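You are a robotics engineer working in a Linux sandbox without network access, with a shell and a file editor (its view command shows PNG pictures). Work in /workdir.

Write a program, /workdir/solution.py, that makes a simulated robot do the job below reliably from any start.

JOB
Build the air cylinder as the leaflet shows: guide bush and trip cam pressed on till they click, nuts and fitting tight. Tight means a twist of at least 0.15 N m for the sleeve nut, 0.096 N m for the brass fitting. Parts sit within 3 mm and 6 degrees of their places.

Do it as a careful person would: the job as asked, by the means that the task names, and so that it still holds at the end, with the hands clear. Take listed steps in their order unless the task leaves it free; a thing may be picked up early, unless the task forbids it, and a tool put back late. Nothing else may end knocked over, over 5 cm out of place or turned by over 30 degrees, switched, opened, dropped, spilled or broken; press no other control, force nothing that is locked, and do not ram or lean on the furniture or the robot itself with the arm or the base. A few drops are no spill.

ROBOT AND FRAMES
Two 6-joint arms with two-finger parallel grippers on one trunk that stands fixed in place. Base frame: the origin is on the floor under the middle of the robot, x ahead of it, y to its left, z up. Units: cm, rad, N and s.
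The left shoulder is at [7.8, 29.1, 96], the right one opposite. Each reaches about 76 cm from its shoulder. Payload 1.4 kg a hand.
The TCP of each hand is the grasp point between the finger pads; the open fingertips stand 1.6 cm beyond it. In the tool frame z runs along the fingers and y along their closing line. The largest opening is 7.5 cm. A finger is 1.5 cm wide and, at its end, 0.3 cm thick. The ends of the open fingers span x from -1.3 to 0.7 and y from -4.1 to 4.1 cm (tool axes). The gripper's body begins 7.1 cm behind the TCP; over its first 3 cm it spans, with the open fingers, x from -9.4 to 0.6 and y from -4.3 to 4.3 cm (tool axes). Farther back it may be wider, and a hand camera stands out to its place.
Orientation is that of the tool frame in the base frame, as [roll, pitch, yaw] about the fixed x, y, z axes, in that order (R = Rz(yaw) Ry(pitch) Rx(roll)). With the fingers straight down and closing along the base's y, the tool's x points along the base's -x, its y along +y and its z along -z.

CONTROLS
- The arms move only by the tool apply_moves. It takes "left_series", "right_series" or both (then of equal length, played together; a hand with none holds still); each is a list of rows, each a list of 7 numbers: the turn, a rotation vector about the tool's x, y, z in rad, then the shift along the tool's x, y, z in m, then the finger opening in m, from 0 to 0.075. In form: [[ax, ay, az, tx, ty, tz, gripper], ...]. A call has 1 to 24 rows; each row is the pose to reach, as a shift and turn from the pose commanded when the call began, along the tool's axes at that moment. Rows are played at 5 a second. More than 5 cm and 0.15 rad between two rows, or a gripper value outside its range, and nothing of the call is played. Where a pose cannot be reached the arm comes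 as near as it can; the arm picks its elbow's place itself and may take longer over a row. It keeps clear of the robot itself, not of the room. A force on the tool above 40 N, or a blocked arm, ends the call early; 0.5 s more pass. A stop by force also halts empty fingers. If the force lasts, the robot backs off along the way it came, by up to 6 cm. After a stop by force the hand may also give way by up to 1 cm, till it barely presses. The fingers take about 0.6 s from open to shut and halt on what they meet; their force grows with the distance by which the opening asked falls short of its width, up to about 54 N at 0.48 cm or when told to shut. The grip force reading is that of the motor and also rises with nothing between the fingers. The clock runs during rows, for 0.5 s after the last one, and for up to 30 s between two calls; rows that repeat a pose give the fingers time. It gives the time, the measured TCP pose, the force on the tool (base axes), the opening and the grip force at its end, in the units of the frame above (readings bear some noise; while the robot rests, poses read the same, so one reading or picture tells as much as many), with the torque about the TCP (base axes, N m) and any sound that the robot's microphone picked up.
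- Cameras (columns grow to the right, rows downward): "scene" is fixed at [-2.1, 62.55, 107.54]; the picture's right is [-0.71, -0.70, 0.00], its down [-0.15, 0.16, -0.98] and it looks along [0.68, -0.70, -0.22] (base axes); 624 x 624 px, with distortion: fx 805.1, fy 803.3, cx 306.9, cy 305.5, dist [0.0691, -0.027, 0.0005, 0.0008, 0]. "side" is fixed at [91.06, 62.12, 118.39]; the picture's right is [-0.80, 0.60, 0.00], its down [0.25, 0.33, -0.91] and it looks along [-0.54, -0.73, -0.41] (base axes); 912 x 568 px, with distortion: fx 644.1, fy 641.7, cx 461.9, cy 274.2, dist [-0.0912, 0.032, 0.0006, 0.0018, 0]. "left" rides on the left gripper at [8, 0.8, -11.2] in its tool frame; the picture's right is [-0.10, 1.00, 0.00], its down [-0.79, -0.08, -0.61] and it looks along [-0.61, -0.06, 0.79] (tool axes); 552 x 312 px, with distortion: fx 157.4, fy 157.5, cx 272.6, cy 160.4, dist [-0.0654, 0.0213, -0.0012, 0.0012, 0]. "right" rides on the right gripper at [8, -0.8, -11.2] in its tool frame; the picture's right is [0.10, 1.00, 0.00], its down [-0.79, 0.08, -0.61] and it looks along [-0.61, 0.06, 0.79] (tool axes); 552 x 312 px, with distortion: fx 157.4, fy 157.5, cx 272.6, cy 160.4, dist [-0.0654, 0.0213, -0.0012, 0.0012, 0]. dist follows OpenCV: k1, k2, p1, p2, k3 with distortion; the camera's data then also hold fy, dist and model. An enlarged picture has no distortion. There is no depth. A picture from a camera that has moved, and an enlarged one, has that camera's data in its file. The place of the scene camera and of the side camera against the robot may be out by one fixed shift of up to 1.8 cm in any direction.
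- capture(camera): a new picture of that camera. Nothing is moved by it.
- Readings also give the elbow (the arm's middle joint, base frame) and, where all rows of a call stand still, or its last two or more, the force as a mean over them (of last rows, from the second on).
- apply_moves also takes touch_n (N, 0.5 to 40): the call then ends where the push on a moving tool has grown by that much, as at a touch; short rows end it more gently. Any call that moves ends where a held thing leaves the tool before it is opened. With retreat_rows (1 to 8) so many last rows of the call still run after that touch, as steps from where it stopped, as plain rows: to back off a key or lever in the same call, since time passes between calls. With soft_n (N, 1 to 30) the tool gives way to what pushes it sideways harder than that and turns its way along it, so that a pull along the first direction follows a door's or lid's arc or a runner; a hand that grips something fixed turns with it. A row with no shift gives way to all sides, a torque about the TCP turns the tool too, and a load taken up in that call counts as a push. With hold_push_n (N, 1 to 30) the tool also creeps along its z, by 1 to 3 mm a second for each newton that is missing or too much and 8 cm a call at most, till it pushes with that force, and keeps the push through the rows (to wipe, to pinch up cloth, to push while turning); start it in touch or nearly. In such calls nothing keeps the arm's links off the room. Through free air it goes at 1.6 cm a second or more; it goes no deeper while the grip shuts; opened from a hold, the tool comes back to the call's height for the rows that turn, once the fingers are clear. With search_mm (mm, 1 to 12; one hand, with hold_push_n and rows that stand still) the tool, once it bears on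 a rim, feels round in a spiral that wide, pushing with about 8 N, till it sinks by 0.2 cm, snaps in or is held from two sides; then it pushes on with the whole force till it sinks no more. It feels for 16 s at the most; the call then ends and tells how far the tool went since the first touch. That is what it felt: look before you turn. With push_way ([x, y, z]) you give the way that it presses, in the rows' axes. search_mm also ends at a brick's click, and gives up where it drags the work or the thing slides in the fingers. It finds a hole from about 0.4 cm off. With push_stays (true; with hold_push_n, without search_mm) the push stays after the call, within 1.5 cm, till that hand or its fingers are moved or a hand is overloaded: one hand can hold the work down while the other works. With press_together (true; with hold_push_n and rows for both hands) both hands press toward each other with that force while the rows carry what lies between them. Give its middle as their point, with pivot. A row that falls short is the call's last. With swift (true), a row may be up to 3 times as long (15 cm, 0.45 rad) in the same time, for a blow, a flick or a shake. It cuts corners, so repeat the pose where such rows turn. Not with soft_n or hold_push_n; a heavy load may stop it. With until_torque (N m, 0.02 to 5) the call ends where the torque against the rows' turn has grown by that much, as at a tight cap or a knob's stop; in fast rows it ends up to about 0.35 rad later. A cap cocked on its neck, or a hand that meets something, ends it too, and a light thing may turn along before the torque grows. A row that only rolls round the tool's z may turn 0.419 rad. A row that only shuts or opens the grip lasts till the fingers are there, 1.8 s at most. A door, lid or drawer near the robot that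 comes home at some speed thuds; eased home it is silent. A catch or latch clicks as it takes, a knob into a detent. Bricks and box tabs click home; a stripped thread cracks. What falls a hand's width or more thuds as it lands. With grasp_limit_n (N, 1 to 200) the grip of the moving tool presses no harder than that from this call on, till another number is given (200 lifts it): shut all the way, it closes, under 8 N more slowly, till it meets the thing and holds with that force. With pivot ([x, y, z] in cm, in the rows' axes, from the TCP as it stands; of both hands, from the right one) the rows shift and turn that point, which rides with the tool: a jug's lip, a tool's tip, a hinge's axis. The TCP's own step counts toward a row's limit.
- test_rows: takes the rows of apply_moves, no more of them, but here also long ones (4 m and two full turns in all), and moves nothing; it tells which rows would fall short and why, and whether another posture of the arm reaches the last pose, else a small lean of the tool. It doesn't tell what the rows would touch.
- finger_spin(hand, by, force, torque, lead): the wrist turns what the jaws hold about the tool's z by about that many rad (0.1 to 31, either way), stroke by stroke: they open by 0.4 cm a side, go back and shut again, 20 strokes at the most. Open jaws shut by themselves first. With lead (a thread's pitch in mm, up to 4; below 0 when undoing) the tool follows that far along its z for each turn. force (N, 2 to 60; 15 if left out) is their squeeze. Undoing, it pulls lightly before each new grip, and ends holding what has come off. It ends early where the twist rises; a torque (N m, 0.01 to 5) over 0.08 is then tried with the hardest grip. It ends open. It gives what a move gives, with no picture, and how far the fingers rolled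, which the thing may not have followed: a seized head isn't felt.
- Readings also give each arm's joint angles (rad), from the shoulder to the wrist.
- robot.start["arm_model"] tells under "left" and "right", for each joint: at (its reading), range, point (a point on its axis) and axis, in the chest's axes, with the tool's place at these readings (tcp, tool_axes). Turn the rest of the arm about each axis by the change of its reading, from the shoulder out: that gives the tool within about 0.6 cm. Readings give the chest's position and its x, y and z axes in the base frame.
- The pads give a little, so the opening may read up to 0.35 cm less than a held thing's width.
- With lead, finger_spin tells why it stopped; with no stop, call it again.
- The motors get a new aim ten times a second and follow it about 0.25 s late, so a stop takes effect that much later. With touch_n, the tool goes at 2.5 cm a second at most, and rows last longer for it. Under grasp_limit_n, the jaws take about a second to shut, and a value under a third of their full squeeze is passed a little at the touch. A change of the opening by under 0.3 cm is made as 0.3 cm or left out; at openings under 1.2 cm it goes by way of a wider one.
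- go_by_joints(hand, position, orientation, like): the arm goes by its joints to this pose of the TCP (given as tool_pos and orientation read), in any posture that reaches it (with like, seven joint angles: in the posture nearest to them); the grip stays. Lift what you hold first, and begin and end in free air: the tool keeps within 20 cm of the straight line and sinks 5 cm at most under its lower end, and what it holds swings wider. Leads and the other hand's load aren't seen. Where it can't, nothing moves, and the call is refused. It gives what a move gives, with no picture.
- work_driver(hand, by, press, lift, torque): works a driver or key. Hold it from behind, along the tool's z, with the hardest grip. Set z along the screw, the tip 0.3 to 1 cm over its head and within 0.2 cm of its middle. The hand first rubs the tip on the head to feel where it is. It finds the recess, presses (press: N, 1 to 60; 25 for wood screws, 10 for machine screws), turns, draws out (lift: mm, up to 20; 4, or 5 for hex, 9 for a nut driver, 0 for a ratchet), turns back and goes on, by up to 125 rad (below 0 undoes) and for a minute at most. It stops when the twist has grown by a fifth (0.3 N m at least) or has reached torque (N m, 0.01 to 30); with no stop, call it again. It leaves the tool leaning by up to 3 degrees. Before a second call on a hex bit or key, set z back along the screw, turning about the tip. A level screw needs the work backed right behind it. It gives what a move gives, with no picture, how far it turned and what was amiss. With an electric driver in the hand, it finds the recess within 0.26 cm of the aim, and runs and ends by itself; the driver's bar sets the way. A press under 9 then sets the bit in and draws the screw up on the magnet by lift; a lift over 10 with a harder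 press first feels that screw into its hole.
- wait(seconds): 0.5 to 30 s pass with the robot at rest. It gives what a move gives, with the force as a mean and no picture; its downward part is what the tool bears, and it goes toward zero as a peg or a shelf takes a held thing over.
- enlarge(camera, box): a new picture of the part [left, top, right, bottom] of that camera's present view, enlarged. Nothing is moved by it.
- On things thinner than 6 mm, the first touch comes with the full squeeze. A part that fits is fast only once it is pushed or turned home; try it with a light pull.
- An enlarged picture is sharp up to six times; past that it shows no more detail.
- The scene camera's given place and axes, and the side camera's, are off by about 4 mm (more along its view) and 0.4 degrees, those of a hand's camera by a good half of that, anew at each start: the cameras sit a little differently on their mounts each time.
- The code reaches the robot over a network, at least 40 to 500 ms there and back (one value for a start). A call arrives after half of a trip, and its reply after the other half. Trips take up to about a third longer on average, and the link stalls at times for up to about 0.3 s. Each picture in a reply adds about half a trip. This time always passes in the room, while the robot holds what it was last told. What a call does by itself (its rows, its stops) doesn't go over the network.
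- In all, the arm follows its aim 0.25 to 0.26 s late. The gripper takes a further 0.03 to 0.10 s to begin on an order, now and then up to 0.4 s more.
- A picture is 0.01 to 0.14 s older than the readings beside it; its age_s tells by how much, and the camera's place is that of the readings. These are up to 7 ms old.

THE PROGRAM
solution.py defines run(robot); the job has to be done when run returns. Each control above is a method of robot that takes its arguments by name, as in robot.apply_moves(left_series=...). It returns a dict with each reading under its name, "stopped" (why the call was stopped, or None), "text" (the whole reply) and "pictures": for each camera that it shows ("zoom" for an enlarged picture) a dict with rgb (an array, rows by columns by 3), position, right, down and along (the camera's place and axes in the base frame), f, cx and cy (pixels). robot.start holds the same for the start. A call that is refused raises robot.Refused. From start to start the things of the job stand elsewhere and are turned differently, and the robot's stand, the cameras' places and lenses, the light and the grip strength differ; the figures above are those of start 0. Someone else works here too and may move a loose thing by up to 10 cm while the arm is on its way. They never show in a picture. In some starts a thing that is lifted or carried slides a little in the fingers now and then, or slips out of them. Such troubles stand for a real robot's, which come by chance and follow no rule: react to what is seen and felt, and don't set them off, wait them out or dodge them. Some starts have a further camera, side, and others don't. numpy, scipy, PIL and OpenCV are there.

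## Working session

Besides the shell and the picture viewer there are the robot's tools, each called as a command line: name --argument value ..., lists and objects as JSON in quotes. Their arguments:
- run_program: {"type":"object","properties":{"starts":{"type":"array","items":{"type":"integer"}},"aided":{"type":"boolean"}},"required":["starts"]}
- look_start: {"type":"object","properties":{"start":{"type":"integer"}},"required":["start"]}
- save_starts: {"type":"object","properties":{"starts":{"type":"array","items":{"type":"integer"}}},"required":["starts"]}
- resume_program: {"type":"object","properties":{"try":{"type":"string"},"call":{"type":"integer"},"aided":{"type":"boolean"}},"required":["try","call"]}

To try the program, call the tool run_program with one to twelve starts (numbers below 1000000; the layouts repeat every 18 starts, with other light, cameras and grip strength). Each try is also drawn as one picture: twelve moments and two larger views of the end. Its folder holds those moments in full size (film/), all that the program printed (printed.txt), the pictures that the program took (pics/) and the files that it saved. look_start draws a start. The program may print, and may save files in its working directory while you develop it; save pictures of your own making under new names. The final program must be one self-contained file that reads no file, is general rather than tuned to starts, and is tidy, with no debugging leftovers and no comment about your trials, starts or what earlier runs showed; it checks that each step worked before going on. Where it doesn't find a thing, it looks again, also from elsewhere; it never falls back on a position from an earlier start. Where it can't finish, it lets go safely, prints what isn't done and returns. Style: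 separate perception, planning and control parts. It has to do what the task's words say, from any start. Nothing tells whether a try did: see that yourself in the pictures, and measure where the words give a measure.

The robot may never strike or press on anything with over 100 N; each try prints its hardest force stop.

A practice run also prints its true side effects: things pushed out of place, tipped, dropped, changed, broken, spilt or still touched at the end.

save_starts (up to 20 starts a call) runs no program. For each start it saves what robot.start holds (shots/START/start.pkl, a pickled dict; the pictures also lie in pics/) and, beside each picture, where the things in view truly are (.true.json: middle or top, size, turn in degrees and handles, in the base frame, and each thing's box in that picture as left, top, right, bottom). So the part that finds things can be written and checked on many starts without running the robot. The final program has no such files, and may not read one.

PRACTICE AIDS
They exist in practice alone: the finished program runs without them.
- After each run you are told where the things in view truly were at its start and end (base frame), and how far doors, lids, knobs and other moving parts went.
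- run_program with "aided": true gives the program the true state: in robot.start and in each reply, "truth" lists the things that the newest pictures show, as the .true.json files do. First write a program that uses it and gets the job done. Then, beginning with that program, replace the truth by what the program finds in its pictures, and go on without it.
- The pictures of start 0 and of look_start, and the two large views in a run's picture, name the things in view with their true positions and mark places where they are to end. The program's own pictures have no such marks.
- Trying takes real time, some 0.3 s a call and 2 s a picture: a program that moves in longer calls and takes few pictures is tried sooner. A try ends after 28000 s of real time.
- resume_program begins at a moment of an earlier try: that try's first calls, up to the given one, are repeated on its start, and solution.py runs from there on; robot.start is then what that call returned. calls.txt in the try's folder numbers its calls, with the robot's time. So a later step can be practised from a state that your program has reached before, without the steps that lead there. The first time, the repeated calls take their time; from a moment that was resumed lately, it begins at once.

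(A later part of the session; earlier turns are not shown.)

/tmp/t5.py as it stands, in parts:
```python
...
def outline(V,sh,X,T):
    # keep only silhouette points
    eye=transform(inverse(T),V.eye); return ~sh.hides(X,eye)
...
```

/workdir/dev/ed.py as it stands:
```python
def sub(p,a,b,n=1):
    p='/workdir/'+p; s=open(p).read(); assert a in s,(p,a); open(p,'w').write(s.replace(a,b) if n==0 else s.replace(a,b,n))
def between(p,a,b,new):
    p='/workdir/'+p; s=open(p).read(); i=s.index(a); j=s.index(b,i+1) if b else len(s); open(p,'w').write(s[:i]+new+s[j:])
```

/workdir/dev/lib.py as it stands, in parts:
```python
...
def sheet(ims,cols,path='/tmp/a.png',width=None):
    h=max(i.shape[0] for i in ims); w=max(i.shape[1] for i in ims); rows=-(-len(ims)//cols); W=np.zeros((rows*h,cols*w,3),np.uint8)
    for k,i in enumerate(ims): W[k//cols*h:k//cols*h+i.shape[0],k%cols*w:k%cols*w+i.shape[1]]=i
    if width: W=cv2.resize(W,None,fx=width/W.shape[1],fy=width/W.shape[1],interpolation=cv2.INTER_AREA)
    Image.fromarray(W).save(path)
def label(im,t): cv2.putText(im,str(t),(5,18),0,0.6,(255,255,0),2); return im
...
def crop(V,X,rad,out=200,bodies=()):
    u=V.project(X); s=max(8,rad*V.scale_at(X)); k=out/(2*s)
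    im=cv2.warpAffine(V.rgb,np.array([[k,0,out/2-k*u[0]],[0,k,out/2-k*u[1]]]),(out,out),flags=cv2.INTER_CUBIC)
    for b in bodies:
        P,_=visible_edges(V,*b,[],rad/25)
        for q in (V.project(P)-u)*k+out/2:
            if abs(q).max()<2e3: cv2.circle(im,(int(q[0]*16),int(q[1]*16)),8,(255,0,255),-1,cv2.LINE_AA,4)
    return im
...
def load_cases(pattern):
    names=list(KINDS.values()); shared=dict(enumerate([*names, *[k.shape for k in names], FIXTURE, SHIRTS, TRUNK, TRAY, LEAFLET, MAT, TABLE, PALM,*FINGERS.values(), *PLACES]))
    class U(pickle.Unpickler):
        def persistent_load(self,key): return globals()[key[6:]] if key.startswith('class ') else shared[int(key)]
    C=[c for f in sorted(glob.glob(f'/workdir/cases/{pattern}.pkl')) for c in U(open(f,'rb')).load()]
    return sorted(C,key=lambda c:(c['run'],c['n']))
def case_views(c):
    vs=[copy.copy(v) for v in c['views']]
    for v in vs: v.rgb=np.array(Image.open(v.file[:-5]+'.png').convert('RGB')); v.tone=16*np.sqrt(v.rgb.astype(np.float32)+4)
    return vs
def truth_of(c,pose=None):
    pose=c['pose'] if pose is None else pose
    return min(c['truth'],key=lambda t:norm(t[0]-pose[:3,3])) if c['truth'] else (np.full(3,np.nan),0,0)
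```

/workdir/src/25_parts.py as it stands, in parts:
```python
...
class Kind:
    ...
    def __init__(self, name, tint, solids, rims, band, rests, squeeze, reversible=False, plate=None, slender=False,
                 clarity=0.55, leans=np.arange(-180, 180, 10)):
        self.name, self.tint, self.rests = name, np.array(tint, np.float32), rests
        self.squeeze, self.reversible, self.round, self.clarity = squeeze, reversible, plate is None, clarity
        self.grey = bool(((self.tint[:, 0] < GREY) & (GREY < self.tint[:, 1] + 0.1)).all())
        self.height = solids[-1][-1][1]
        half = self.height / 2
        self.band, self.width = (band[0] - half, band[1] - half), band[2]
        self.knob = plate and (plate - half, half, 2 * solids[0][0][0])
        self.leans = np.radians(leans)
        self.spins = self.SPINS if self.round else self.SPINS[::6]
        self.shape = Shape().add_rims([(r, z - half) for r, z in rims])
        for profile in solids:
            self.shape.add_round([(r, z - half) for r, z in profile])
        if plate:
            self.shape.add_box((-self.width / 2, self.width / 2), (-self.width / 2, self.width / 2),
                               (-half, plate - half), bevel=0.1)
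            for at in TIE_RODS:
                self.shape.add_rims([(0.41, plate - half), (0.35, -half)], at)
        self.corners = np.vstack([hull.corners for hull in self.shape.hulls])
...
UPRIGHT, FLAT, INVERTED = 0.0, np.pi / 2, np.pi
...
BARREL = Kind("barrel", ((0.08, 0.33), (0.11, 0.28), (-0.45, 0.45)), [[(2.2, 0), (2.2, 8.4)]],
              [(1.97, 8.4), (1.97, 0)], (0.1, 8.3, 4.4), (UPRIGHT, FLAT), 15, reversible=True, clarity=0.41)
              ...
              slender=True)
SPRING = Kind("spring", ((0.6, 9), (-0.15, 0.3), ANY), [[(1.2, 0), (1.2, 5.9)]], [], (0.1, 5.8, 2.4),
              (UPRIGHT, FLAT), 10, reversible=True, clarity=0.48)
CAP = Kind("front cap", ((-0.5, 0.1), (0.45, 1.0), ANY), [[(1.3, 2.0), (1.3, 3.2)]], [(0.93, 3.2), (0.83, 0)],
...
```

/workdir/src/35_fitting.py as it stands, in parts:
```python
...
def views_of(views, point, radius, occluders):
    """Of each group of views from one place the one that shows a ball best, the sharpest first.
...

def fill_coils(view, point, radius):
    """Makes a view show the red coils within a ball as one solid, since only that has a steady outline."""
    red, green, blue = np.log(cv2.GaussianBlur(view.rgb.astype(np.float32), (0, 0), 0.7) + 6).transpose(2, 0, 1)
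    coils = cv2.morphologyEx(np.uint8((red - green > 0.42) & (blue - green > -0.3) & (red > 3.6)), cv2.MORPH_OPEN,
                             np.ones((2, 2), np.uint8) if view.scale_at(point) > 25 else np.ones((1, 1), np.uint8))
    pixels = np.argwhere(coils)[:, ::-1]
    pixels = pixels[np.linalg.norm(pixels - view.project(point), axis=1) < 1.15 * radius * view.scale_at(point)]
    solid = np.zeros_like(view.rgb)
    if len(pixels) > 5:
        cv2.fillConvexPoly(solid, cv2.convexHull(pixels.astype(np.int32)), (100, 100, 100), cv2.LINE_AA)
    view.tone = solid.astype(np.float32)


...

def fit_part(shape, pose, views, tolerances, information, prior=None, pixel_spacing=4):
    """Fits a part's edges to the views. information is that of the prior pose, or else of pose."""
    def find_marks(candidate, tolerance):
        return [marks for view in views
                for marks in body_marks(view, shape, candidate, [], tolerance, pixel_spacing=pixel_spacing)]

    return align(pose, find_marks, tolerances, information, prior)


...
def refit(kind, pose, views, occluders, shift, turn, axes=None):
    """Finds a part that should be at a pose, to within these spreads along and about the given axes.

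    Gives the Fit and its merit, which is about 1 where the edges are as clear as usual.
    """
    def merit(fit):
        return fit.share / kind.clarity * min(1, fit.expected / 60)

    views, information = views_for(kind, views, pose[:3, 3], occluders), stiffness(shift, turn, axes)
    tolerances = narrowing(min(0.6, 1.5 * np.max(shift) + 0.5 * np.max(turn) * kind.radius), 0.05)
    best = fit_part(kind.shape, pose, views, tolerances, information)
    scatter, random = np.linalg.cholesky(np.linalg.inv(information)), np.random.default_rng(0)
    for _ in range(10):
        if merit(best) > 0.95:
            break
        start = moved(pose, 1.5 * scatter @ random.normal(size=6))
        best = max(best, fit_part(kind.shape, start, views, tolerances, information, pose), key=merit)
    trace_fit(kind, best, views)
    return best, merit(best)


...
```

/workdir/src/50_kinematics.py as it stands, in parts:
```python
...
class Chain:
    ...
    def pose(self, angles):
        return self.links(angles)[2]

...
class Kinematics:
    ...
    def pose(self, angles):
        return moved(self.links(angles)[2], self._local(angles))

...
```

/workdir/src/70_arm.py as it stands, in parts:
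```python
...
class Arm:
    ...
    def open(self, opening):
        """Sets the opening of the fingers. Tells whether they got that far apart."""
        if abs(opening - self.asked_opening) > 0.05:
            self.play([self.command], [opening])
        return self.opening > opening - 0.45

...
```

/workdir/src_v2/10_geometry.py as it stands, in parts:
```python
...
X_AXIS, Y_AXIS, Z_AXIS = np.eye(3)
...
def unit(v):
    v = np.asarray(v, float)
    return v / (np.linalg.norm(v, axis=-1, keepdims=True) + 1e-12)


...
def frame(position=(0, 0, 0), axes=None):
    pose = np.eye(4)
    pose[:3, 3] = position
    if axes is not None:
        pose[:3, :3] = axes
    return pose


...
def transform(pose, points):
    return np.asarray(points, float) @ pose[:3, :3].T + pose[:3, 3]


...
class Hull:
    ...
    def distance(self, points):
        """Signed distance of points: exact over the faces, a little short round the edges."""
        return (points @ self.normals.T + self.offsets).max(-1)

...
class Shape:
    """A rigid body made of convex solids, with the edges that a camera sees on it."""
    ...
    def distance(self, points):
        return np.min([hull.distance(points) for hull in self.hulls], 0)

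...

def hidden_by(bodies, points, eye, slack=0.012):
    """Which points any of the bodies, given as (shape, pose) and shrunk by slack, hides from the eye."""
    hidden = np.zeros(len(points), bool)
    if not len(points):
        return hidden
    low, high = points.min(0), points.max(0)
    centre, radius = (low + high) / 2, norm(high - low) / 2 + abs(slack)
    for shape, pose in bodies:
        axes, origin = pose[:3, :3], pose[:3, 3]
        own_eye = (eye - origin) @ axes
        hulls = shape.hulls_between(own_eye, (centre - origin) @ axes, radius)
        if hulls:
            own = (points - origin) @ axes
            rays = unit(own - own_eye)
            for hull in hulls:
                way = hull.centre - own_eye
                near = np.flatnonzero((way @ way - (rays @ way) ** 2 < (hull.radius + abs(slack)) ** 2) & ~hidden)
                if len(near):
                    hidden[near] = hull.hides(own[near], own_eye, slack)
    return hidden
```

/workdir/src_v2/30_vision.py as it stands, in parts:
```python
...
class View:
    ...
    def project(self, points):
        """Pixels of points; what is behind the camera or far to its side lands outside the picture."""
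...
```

View /tmp/a.png

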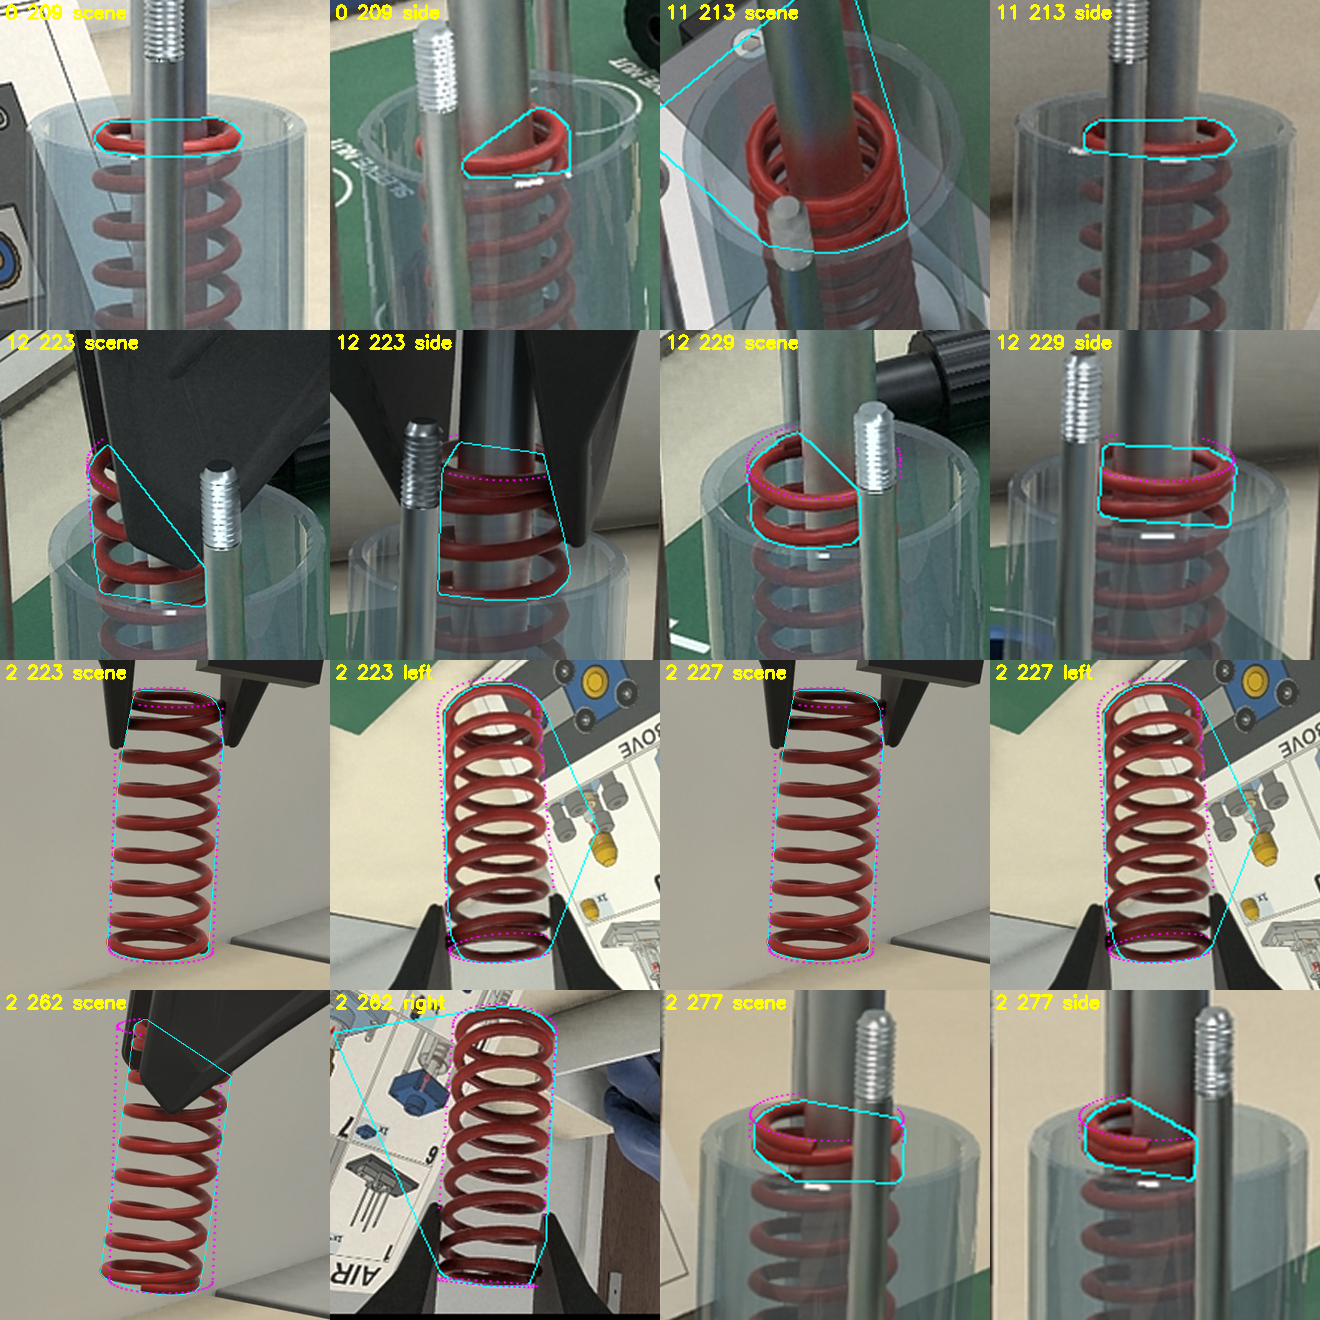

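```bash
cd /workdir && cat src/37_finding.py
```

```text
def mat_colour(views):
    """The logarithm of the mat's colour in views of one camera, or None where they show little of it."""
    xs, ys = np.meshgrid(np.arange(*MAT_X) + 0.5, np.arange(*MAT_Y) + 0.5)
    points, colours = np.c_[xs.ravel(), ys.ravel(), np.zeros(xs.size)], []
    for view in views:
        pixels = view.project(points)
        colours.append(sample(view.rgb, pixels[None])[0][view.shows(pixels)].astype(float))
    colours = np.log(np.vstack(colours) + 6)
    colours = colours[(colours[:, 1] - colours[:, 0] > 0.15) & (colours[:, 1] - colours[:, 2] > -0.02)]
    return np.median(colours, 0) if len(colours) > 20 else None


def tint_of(colours, reference):
    """Redness, blueness and brightness of colours against a reference."""
    red, green, blue = np.moveaxis(np.log(colours.astype(np.float32) + 6) - reference.astype(np.float32), -1, 0)
    return np.stack([red - green, blue - green, green], -1)


class ColourVolume:
    """For a grid of places over the table: how well the views agree that they have a part's colour."""

    STEP = 0.45

    def __init__(self, views, low, high, solids):
        self.low, self.shape = np.array(low, float), np.ceil(np.subtract(high, low) / self.STEP).astype(int)
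        points = self.low + np.indices(self.shape).reshape(3, -1).T * self.STEP
        self.open = points[:, 2] > floor_under(points) + 0.1
        self.points, self.groups = points, []
        self.fill(solids)
        references = {camera: mat_colour([view for view in views if view.camera == camera])
                      for camera in {view.camera for view in views}}
        for eye in {tuple(view.eye) for view in views if references[view.camera] is not None}:
            group = sorted((view for view in views if tuple(view.eye) == eye), key=lambda view: view.focal[0])
            colours, seen = np.zeros((len(points), 3), np.uint8), np.zeros(len(points), bool)
            for view in group:
                pixels = view.project(points)
                shown = np.flatnonzero(view.shows(pixels))
                column, row = (pixels[shown] + 0.5).astype(int).T
                colours[shown], seen[shown] = cv2.blur(view.rgb, (3, 3))[row, column] if view.focal[0] > 300 else view.rgb[row, column], True
            self.groups.append((group[0], tint_of(colours, references[group[0].camera]), seen))

    def fill(self, bodies, margin=0.15):
        """Rules out the places within bodies."""
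        for shape, pose in bodies:
            for hull in shape.hulls:
                corners = transform(pose, hull.corners)
                first = np.clip((corners.min(0) - margin - self.low) // self.STEP, 0, self.shape).astype(int)
                last = np.clip((corners.max(0) + margin - self.low) // self.STEP + 1, 0, self.shape).astype(int)
                near = np.arange(len(self.open)).reshape(self.shape)[tuple(map(slice, first, last))].ravel()
                self.open[near[hull.distance(transform(inverse(pose), self.points[near])) < margin]] = False

    def agreement(self, kind, bodies):
        """For each place the share of the views that see a part's colour there, squared; and as much
        for those places alone whose colour the bodies behind them cannot account for."""
        matches = np.array([seen & ((tints >= kind.tint[:, 0]) & (tints <= kind.tint[:, 1])).all(1)
                            for _, tints, seen in self.groups])
        likely = np.flatnonzero(self.open & (matches.sum(0) >= max(2, len(matches) // 3)))
        agreement, witnesses = np.zeros((2, len(self.points)), np.float32)
        clear = np.array([seen[likely] for _, _, seen in self.groups])
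        for shown, (view, _, _) in zip(clear, self.groups):
            shown[shown] = ~hidden_by([*view.blockers, *bodies], self.points[likely[shown]], view.eye)
        agreement[likely] = ((matches[:, likely] & clear).sum(0) / (clear.sum(0) + 0.6)) ** 2
        for match, (view, _, _) in zip(matches, self.groups):
            which = np.flatnonzero(match & (agreement > 0.25))
            behind = view.eye + (self.points[which] - view.eye) * view.eye[2] / (view.eye[2] - self.points[which, 2:])
            witnesses[which] += not kind.grey or (
                ~hidden_by([*view.blockers, *bodies], behind, view.eye, -0.3) & (TABLE.distance(behind - Z_AXIS) < 0))
        return agreement.reshape(self.shape), agreement * (witnesses >= 2)

    def look_up(self, values, points):
        cells = ((points - self.low) / self.STEP + 0.5).astype(np.int32)
        inside = ((cells >= 0) & (cells < self.shape)).all(-1)
        return np.where(inside, values.take(cells @ np.array(values.strides, np.int32) // values.itemsize, mode="clip"), 0)


def floor_under(points):
    """Height of the table, the mat or the base plate under points."""
    x, y = points[..., 0], points[..., 1]
    on_mat = (x > MAT_X[0]) & (x < MAT_X[1]) & (np.abs(y) < MAT_Y[1])
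    return np.where((np.abs(x) < PLATE[0]) & (np.abs(y) < PLATE[1]), PLATE[2], np.where(on_mat, 0, TABLE_Z))


def height_over_floor(kind, pose):
    points = placed(pose, kind.clouds)[0][0][:3].T
    return float((points[:, 2] - floor_under(points)).min())


class PartFinder:
    """Finds loose parts: by their colour where they may be, and by their edges how they lie.

    It looks for them on the table, or else perched anywhere on the cylinder.
    """

    LEAST_MERIT, SURE_MERIT = 0.6, 0.85
    OVER_TABLE, ROUND_CYLINDER = ((-25.5, -33, -0.55), (32, 38, 13)), ((-6, -10, 1.65), (6, 6, 21))

    def __init__(self, views, bodies, perched=False):
        self.views, self.bodies, self.perched, self.random = views, list(bodies), perched, np.random.default_rng(0)
        self.volume = ColourVolume(views, *(self.ROUND_CYLINDER if perched else self.OVER_TABLE), bodies)

    def find(self, kind, count):
        """The poses of up to so many parts of a kind. Later searches take them as known."""
        (agreement, seeds), found, poses = self.volume.agreement(kind, self.bodies), [], []
        seeds = agreement.ravel() if self.perched else seeds
        proposals = self.propose(kind, agreement, seeds) if seeds.any() else []
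        proposals = [pose for pose, score in proposals if score > 0.4 * proposals[0][1]]
        while proposals and len(found) < count + 6 and sum(merit > self.SURE_MERIT for _, merit in found) < count:
            near = [norm(transform(pose, kind.heart) - transform(proposals[0], kind.heart)) < 2.0 for pose in proposals]
            found.append(self.confirm(kind, agreement, list(itertools.compress(proposals, near))))
            proposals = [pose for pose, done in zip(proposals, near) if not done]
        note("find", kind.name, self.perched, trace_found(self, found))
        for pose, merit in sorted(found, key=lambda entry: -entry[1]):
            apart = all(norm(pose[:3, 3] - other[:3, 3]) > 1.5 for other in poses)
            if merit > self.LEAST_MERIT and len(poses) < count and apart:
                poses.append(pose)
                self.bodies.append((kind.shape, pose))
                self.volume.fill(self.bodies[-1:], 0.35)
        return poses

    def hover(self, kind, pose):
        """How far a pose is above where the part would lie."""
        return 0.0 if self.perched else height_over_floor(kind, pose)

    def filling(self, kind, agreement, places, axes):
        """How much more of its colour there is within a part than round it, for many poses."""
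        inner, outer = (self.volume.look_up(agreement, places[:, None] + probes @ axes.transpose(0, 2, 1)).mean(1)
                        for probes in (kind.core, kind.shell))
        return inner - outer

    def propose(self, kind, agreement, seeds):
        """Poses on the table in which a part would fill a patch of its colour, with their scores."""
        random, feet = self.random, kind.corners[::1 + len(kind.corners) // 40]

        def rate(places, axes):
            if not self.perched:
                lowest = places[:, None] + feet @ axes.transpose(0, 2, 1)
                places = places + Z_AXIS * (floor_under(lowest) - lowest[..., 2]).max(1)[:, None]
            return places, self.filling(kind, agreement, places, axes)

        weights, count, tries = seeds.astype(float) ** 2, int(4000 * kind.radius), 12
        tilts = np.where(random.random(count) < 0.6, random.choice(kind.rests, count), np.arccos(random.uniform(-1, 1, count)))
        axes = Rotation.from_euler("ZYZ", np.c_[random.uniform(0, 7, count), tilts, random.uniform(0, 7, count)]).as_matrix()
        places, scores = rate(self.volume.points[random.choice(len(weights), count, p=weights / weights.sum())]
                              - np.einsum("nij,nj->ni", axes, random.choice(kind.core, count)), axes)
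        best = distinct(kind, places, axes, scores, 150)
        places, axes, scores = places[best], axes[best], scores[best]
        for spread in (0.5, 0.5, 0.35, 0.25, 0.15) if best else ():
            turns = random.normal(size=(len(places) * tries, 3)) * spread * (0.6 / kind.radius if kind.radius > 3 else 0)
            new_axes = Rotation.from_rotvec(turns).as_matrix() @ axes.repeat(tries, 0)
            new_places, new_scores = rate(places.repeat(tries, 0) + random.normal(size=turns.shape) * spread, new_axes)
            pick = new_scores.reshape(-1, tries).argmax(1) + np.arange(len(places)) * tries
            better = new_scores[pick] > scores
            for old, new in ((places, new_places), (axes, new_axes), (scores, new_scores)):
                old[better] = new[pick][better]
        return [(frame(places[i], axes[i]), scores[i]) for i in distinct(kind, places, axes, scores, 120)]

    def confirm(self, kind, agreement, poses):
        """The best pose that a fit from about these poses leads to, and its merit."""
        def merit(fit):
            filling = self.filling(kind, agreement, fit.pose[None, :3, 3], fit.pose[None, :3, :3])[0]
            return (fit.share / kind.clarity * min(1, fit.expected / 60) * np.clip(filling / 0.3, 0, 1) ** 0.5
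                    * (1 - 0.4 * np.clip((abs(self.hover(kind, fit.pose)) - 0.1) / 0.5, 0, 1)))

        def rough(start):
            heart = frame(kind.heart)
            start = fit_part(kind.bulk, start @ heart, views[:5], (0.7, 0.45, 0.25), loose, pixel_spacing=6)
            if kind.heart.any():
                return fit_part(kind.shape, start.pose @ inverse(heart), views[:5], (1.0, 0.5, 0.25), loose, pixel_spacing=8)
            return start

        def polish(starts):
            return max((fit_part(kind.shape, fit.pose, views, (0.3, 0.2, 0.12, 0.07), loose)
                        for fit in sorted(map(rough, starts), key=merit)[-2:]), key=merit)

        centre, loose = transform(poses[0], kind.heart), stiffness(0.6, 0.35)
        views = views_for(kind, self.views, centre, self.bodies)
        resting = [rotation(Z_AXIS * azimuth) @ rotation(Y_AXIS * rest) for rest in kind.rests
                   for azimuth in (kind.SPINS[::3] if 0 < rest < np.pi else [0] if kind.round else kind.SPINS[:6])]
        best = polish(poses[:5] + [frame(centre - axes @ kind.heart, axes) for axes in resting])
        for attempt in range(4):
            if merit(best) < 0.35 or (attempt > 0 and merit(best) > self.SURE_MERIT):
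                break
            flips = [best.pose @ frame(2 * kind.heart + Z_AXIS * shift, rotation(X_AXIS * np.pi))
                     for shift in (-1, -0.5, 0, 0.5, 1)]
            nudges = [moved(best.pose, self.random.normal(size=6) * np.repeat([0.4, 0.7 / kind.radius], 3)) for _ in range(6)]
            nudges.append(shifted(best.pose, -Z_AXIS * self.hover(kind, best.pose)))
            best = max(best, polish(nudges if attempt else flips), key=merit)
        return best.pose, merit(best)


def distinct(kind, places, axes, scores, most):
    """Indices of the best poses, leaving out those much like a better one."""
    chosen, scores, hearts = [], scores.copy(), places + axes @ kind.heart
    while len(chosen) < most and scores.max(initial=0) > 0:
        best = int(np.argmax(scores))
        chosen.append(best)
        near = np.linalg.norm(hearts - hearts[best], axis=1) < 1.5
        likeness = axes[:, :, 2] @ axes[best, :, 2]
        scores[near] *= 0.93
        scores[near & ((np.abs(likeness) if kind.reversible else likeness) > 0.87)] = 0
    return chosen
```

```bash
cd /workdir && cat > /tmp/edit2.py <<'E'
exec(open('/workdir/dev/ed.py').read())
between('src/35_fitting.py','def fill_coils(','def fit_part(','''def fill_coils(view, pose):
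    """Makes a view show the red coils of a spring as one solid, since only that has a steady outline."""
    red, green, blue = np.log(cv2.GaussianBlur(view.rgb.astype(np.float32), (0, 0), 0.7) + 12).transpose(2, 0, 1)
    redness = np.clip(red - green + np.minimum(blue - green, 0.1), 0.1, 0.7)
    low, high = view.project(transform(pose, np.outer((-0.6, 0.6), Z_AXIS)))
    reach = np.clip((high - low) / 2, -60, 60).round().astype(int)
    stroke = cv2.line(np.zeros(2 * np.abs(reach[::-1]) + 1, np.uint8), np.abs(reach) - reach, np.abs(reach) + reach, 1)
    view.tone = np.dstack([150 * cv2.morphologyEx(redness, cv2.MORPH_CLOSE, stroke)] * 3)


def views_for(kind, views, pose, occluders):
    """The views to fit a part of a kind to, when it is about at a pose. The spring shows through the barrel."""
    occluders = [body for body in occluders if kind is not SPRING or body[0] is not BARREL.shape]
    views = views_of(views, transform(pose, kind.heart), kind.radius, occluders)
    for view in views if kind is SPRING else ():
        fill_coils(view, pose)
    return views


''')
sub('src/35_fitting.py','views_for(kind, views, pose[:3, 3], occluders)','views_for(kind, views, pose, occluders)')
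sub('src/35_fitting.py','views_of(views, transform(pose, kind.heart), kind.radius, occluders)','views_of(views, pose[:3, 3], kind.radius, occluders)')
sub('src/37_finding.py','views_for(kind, self.views, centre, self.bodies)','views_for(kind, self.views, frame(centre, poses[0][:3, :3]), self.bodies)')
E
python3 /tmp/edit2.py; cat > /tmp/f3.py <<'E'
exec(open('/workdir/dev/lib.py').read())
C=[c for c in load_cases('fresh_*') if np.max(c['shift'])<0.5 and c['who'] in ('held','lying') and c['kind'] is SPRING]
want={('2',223),('2',271),('2',262),('2',277),('12',229),('0',209),('11',213),('12',223)}
ims=[]
for c in C:
    vs=case_views(c); kind=c['kind']; t=truth_of(c); A=c.get('axes')
    f,m=refit(kind,c['pose'],vs,c['occluders'],c['shift'],c['turn'],A)
    V=views_for(kind,vs,c['pose'],c['occluders'])
    print(c['who'],c['run'][9:],c['n'],'m %.2f'%m,'true',t[0].round(2),t[1],'prior err',(c['pose'][:3,3]-t[0]).round(2),'err',(f.pose[:3,3]-t[0]).round(2),'axis',f.pose[:3,2].round(2))
    key=(c['run'][9:],c['n'])
    if key not in want: continue
    want.discard(key)
    for v in (V+V)[:2]:
        w=copy.copy(v); w.rgb=np.clip(v.tone*2.3,0,255).astype(np.uint8)
        im=crop(w,f.pose[:3,3],3.8,330,[(kind.shape,f.pose)]); ims.append(label(im,'%s %d %s'%(c['run'][9:],c['n'],v.camera)))
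sheet(ims,4)
E
export OMP_NUM_THREADS=1 OPENBLAS_NUM_THREADS=1; time python3 /tmp/f3.py
```

```text
lying 0 186 m 0.55 true [9.7 1.8 3. ] 0 prior err [-0.03 -0.   -0.02] err [0.04 0.01 0.03] axis [0.01 0.04 1.  ]
held 0 196 m 0.80 true [-0.1  0.4 20.6] 4 prior err [ 0.09 -0.25 -0.11] err [-0.02  0.04  0.08] axis [ 0.02 -0.05  1.  ]
held 0 203 m 0.44 true [ 0.  -0.2 10.1] 1 prior err [-0.09  0.13  0.1 ] err [0.03 0.03 0.19] axis [-0.   -0.01  1.  ]
lying 0 209 m 0.56 true [ 0.1 -0.1  8.6] 0 prior err [-0.1   0.1  -0.05] err [ 0.11 -0.04 -0.18] axis [-0.01  0.    1.  ]
lying 11 192 m 0.66 true [-17.6  19.8   3. ] 0 prior err [-0.   -0.01 -0.06] err [ 0.09  0.12 -0.14] axis [ 0.02  0.05 -1.  ]
held 11 200 m 0.51 true [-0.3  0.  21.3] 1 prior err [-0.01  0.07 -0.09] err [ 0.02  0.05 -0.01] axis [0.01 0.05 1.  ]
held 11 207 m 0.49 true [ 0.1 -0.1 10.2] 2 prior err [0.03 0.02 0.04] err [ 0.06 -0.07 -0.05] axis [0.   0.02 1.  ]
lying 11 213 m 0.70 true [ 0.  -0.1  8.6] 0 prior err [ 0.    0.1  -0.05] err [-0.41 -0.71 -0.28] axis [0.2  0.32 0.93]
lying 12 204 m 0.49 true [-19.3   1.6   3. ] 0 prior err [-0.01  0.03 -0.03] err [-0.03  0.09 -0.14] axis [ 0.   -0.07  1.  ]
held 12 212 m 0.61 true [ 0.1  0.1 21.4] 3 prior err [ 0.01  0.04 -0.21] err [ 0.02 -0.04  0.06] axis [-0.05 -0.07  1.  ]
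held 12 223 m 0.44 true [ 0.2  0.2 10.2] 1 prior err [ 0.01 -0.12  0.11] err [-0.05 -0.06  0.17] axis [0.02 0.01 1.  ]
lying 12 229 m 0.52 true [0.2 0.1 9.1] 0 prior err [-0.2  -0.1  -0.55] err [-0.08  0.01  0.09] axis [ 0.02 -0.01  1.  ]
lying 12 229 m 0.46 true [0.2 0.1 9.1] 0 prior err [-0.2  -0.1   0.91] err [-0.11 -0.05  0.15] axis [0.04 0.03 1.  ]
lying 12 229 m 0.00 true [0.2 0.1 9.1] 0 prior err [-0.2  -0.1  10.45] err [-0.42  0.01 10.44] axis [-0.05  0.03  1.  ]
lying 2 210 m 0.66 true [ 8.9 17.7  3. ] 0 prior err [-0.01 -0.01  0.01] err [ 0.32 -0.26 -0.34] axis [ 0.01  0.   -1.  ]
lying 2 215 m 0.50 true [ 8.9 17.7  3. ] 0 prior err [-0.04 -0.   -0.05] err [-0.06 -0.01 -0.11] axis [ 0.02 -0.02 -1.  ]
held 2 223 m 0.68 true [ 0.1  0.2 22.2] 3 prior err [-0.21  0.05  0.1 ] err [ 0.09 -0.02 -0.1 ] axis [-0.1   0.09  0.99]
held 2 227 m 0.67 true [ 0.1  0.2 22.2] 3 prior err [-0.21  0.05  0.1 ] err [ 0.38 -0.46 -0.12] axis [ 0.04 -0.11  0.99]
held 2 233 m 0.84 true [-16.  -22.7   5.6] 3 prior err [-0.13  0.14  0.08] err [-0.03 -0.05  0.13] axis [-0.06  0.01  1.  ]
lying 2 241 m 0.78 true [-16.2 -22.3   3. ] 0 prior err [ 0.13 -0.1  -0.  ] err [ 0.05 -0.13 -0.09] axis [-0.01  0.05  1.  ]
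lying 2 248 m 0.71 true [-16.2 -22.3   3. ] 0 prior err [ 0.05 -0.13 -0.05] err [ 0.08 -0.1  -0.05] axis [-0.06  0.13  0.99]
lying 2 253 m 0.70 true [-16.2 -22.3   3. ] 0 prior err [ 0.02 -0.02 -0.06] err [ 0.1  -0.13 -0.05] axis [ 0.03 -0.12  0.99]
held 2 262 m 0.59 true [-0.1 -0.1 22.7] 6 prior err [-0.04  0.01 -0.22] err [-0.15  0.    0.06] axis [-0.08 -0.07  0.99]
held 2 271 m 0.51 true [ 0.1  0.2 10.8] 1 prior err [-0.06 -0.06  0.16] err [-0.02 -0.14  0.02] axis [0.   0.02 1.  ]
lying 2 277 m 0.52 true [0.1 0.2 9.1] 0 prior err [-0.1  -0.2  -0.55] err [-0.11 -0.06 -0.09] axis [0.01 0.01 1.  ]
real	0m25.807s
user	0m25.358s
sys	0m0.468s
```

View /tmp/a.png

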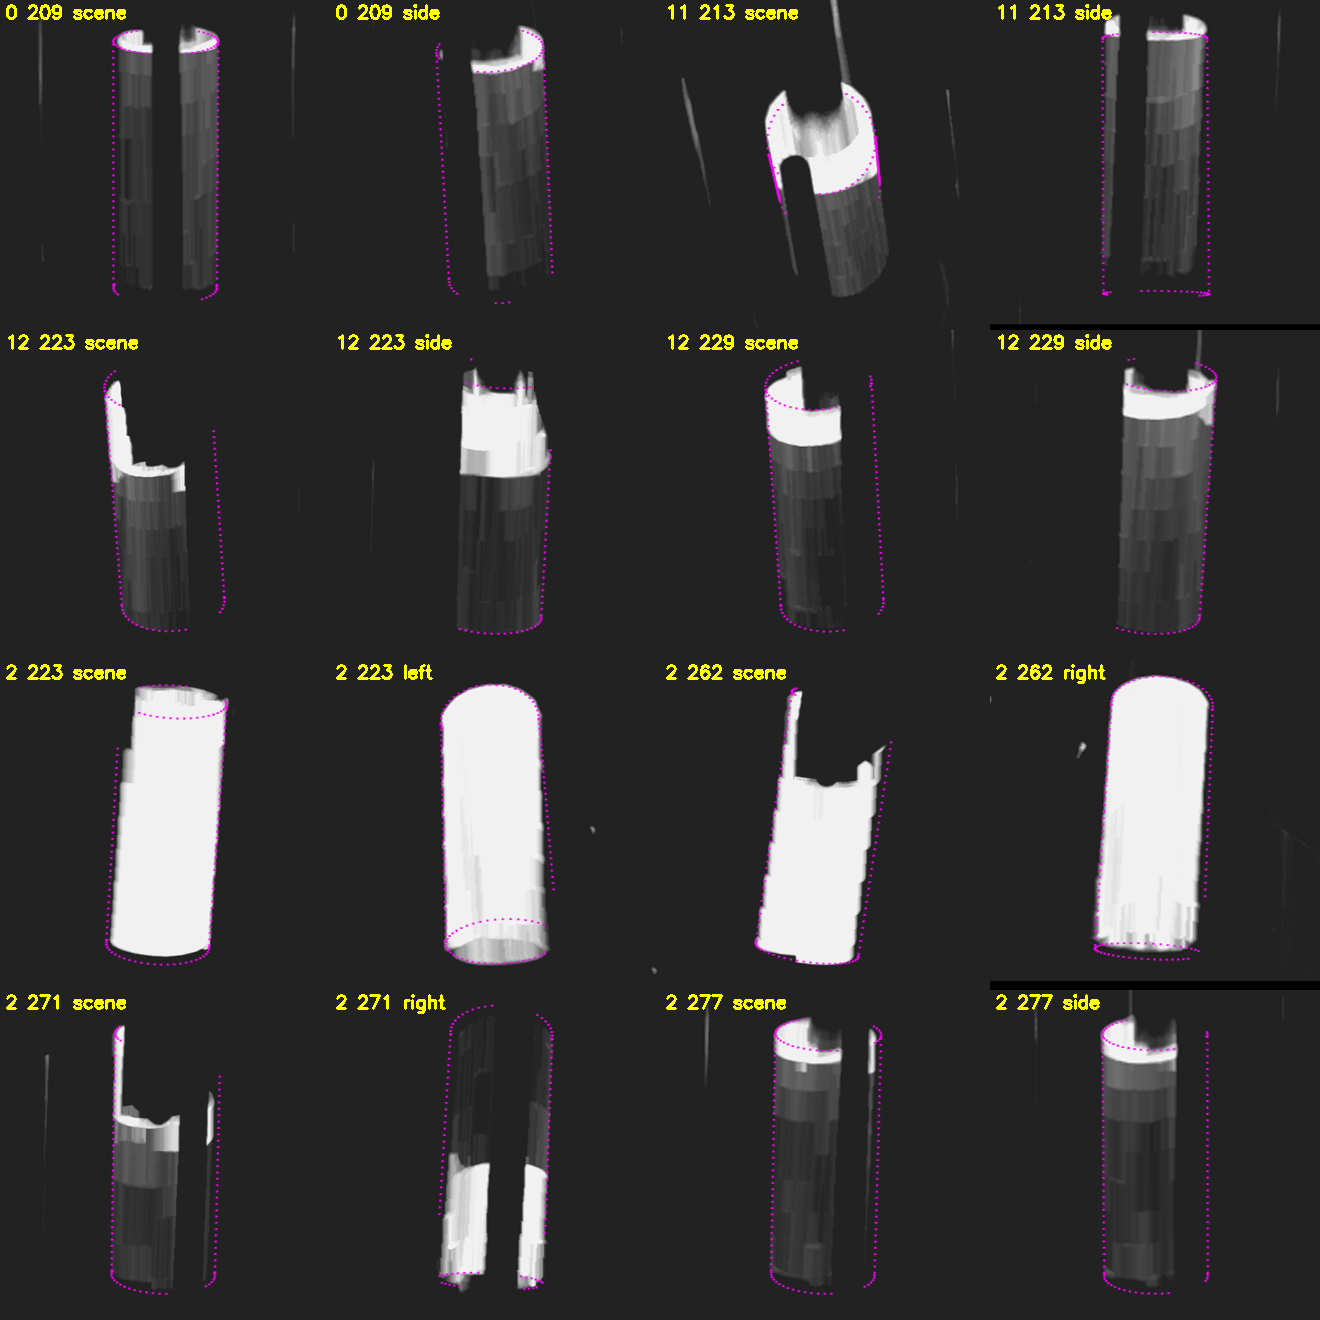

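```bash
cd /workdir && cat > /tmp/edit3.py <<'E'
exec(open('/workdir/dev/ed.py').read())
sub('src/10_geometry.py','''def hidden_by(''','''class Silhouette(Shape):
    """A body of which only the outline is to be seen."""

    def edge_points(self, eye, spacing):
        points, tangents = super().edge_points(eye, spacing)
        outline = self.distance(points + 0.5 * unit(points - eye)) > -0.03
        return points[outline], tangents[outline]


def hidden_by(''')
sub('src/25_parts.py','clarity=0.55, leans=np.arange(-180, 180, 10)):','clarity=0.55, leans=np.arange(-180, 180, 10), body=Shape):')
sub('src/25_parts.py','self.shape = Shape().add_rims','self.shape = body().add_rims')
sub('src/25_parts.py','(UPRIGHT, FLAT), 10, reversible=True, clarity=0.48)','(UPRIGHT, FLAT), 20, reversible=True, clarity=0.48, body=Silhouette)')
sub('src/25_parts.py','[[(1.2, 0), (1.2, 5.9)]]','[[(1.18, 0.04), (1.18, 5.86)]]') if 0 else None
sub('src/35_fitting.py','0.1), 0.1, 0.7)','0.1), 0.0, 0.6)')
E
python3 /tmp/edit3.py; export OMP_NUM_THREADS=1 OPENBLAS_NUM_THREADS=1; time python3 /tmp/f3.py
```

```text
lying 0 186 m 0.57 true [9.7 1.8 3. ] 0 prior err [-0.03 -0.   -0.02] err [0.05 0.05 0.03] axis [0.02 0.06 1.  ]
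held 0 196 m 0.82 true [-0.1  0.4 20.6] 4 prior err [ 0.09 -0.25 -0.11] err [-0.02  0.03  0.08] axis [ 0.02 -0.05  1.  ]
held 0 203 m 0.88 true [ 0.  -0.2 10.1] 1 prior err [-0.09  0.13  0.1 ] err [0.01 0.03 0.16] axis [ 0.01 -0.02  1.  ]
lying 0 209 m 0.72 true [ 0.1 -0.1  8.6] 0 prior err [-0.1   0.1  -0.05] err [ 0.07 -0.02 -0.59] axis [-0.01  0.    1.  ]
lying 11 192 m 0.80 true [-17.6  19.8   3. ] 0 prior err [-0.   -0.01 -0.06] err [ 0.08  0.1  -0.13] axis [ 0.01  0.04 -1.  ]
held 11 200 m 0.63 true [-0.3  0.  21.3] 1 prior err [-0.01  0.07 -0.09] err [ 0.02  0.05 -0.01] axis [0.01 0.05 1.  ]
held 11 207 m 0.58 true [ 0.1 -0.1 10.2] 2 prior err [0.03 0.02 0.04] err [ 0.04 -0.05 -0.03] axis [-0.01  0.02  1.  ]
lying 11 213 m 0.84 true [ 0.  -0.1  8.6] 0 prior err [ 0.    0.1  -0.05] err [-0.26 -0.47  0.08] axis [0.14 0.22 0.97]
lying 12 204 m 0.69 true [-19.3   1.6   3. ] 0 prior err [-0.01  0.03 -0.03] err [0.03 0.01 0.05] axis [0.   0.01 1.  ]
held 12 212 m 0.65 true [ 0.1  0.1 21.4] 3 prior err [ 0.01  0.04 -0.21] err [ 0.02 -0.04  0.06] axis [-0.05 -0.07  1.  ]
held 12 223 m 0.76 true [ 0.2  0.2 10.2] 1 prior err [ 0.01 -0.12  0.11] err [-0.03 -0.07  0.13] axis [0.01 0.02 1.  ]
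lying 12 229 m 0.89 true [0.2 0.1 9.1] 0 prior err [-0.2  -0.1  -0.55] err [-0.04 -0.    0.09] axis [ 0.01 -0.    1.  ]
lying 12 229 m 0.71 true [0.2 0.1 9.1] 0 prior err [-0.2  -0.1   0.91] err [-0.03 -0.    0.53] axis [0.01 0.   1.  ]
lying 12 229 m 0.04 true [0.2 0.1 9.1] 0 prior err [-0.2  -0.1  10.45] err [-0.39  0.11 10.76] axis [-0.12  0.    0.99]
lying 2 210 m 0.79 true [ 8.9 17.7  3. ] 0 prior err [-0.01 -0.01  0.01] err [ 0.27 -0.23 -0.31] axis [ 0.02 -0.   -1.  ]
lying 2 215 m 0.66 true [ 8.9 17.7  3. ] 0 prior err [-0.04 -0.   -0.05] err [ 0.08 -0.02 -0.15] axis [-0.  0. -1.]
held 2 223 m 0.82 true [ 0.1  0.2 22.2] 3 prior err [-0.21  0.05  0.1 ] err [ 0.36 -0.42 -0.12] axis [ 0.04 -0.11  0.99]
held 2 227 m 0.78 true [ 0.1  0.2 22.2] 3 prior err [-0.21  0.05  0.1 ] err [ 0.33 -0.4  -0.1 ] axis [ 0.04 -0.11  0.99]
held 2 233 m 0.99 true [-16.  -22.7   5.6] 3 prior err [-0.13  0.14  0.08] err [-0.02 -0.01  0.13] axis [-0.06  0.02  1.  ]
lying 2 241 m 0.90 true [-16.2 -22.3   3. ] 0 prior err [ 0.13 -0.1  -0.  ] err [ 0.04 -0.11 -0.08] axis [-0.    0.05  1.  ]
lying 2 248 m 0.81 true [-16.2 -22.3   3. ] 0 prior err [ 0.05 -0.13 -0.05] err [-0.01  0.16  0.05] axis [-0.05  0.12  0.99]
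lying 2 253 m 0.82 true [-16.2 -22.3   3. ] 0 prior err [ 0.02 -0.02 -0.06] err [ 0.09 -0.11 -0.05] axis [ 0.03 -0.11  0.99]
held 2 262 m 0.61 true [-0.1 -0.1 22.7] 6 prior err [-0.04  0.01 -0.22] err [-0.06 -0.11  0.05] axis [-0.08 -0.09  0.99]
held 2 271 m 0.69 true [ 0.1  0.2 10.8] 1 prior err [-0.06 -0.06  0.16] err [-0.02 -0.11  0.18] axis [0.01 0.   1.  ]
lying 2 277 m 0.76 true [0.1 0.2 9.1] 0 prior err [-0.1  -0.2  -0.55] err [-0.02 -0.13 -0.11] axis [-0.03  0.05  1.  ]
real	0m39.515s
user	0m37.322s
sys	0m1.989s
```

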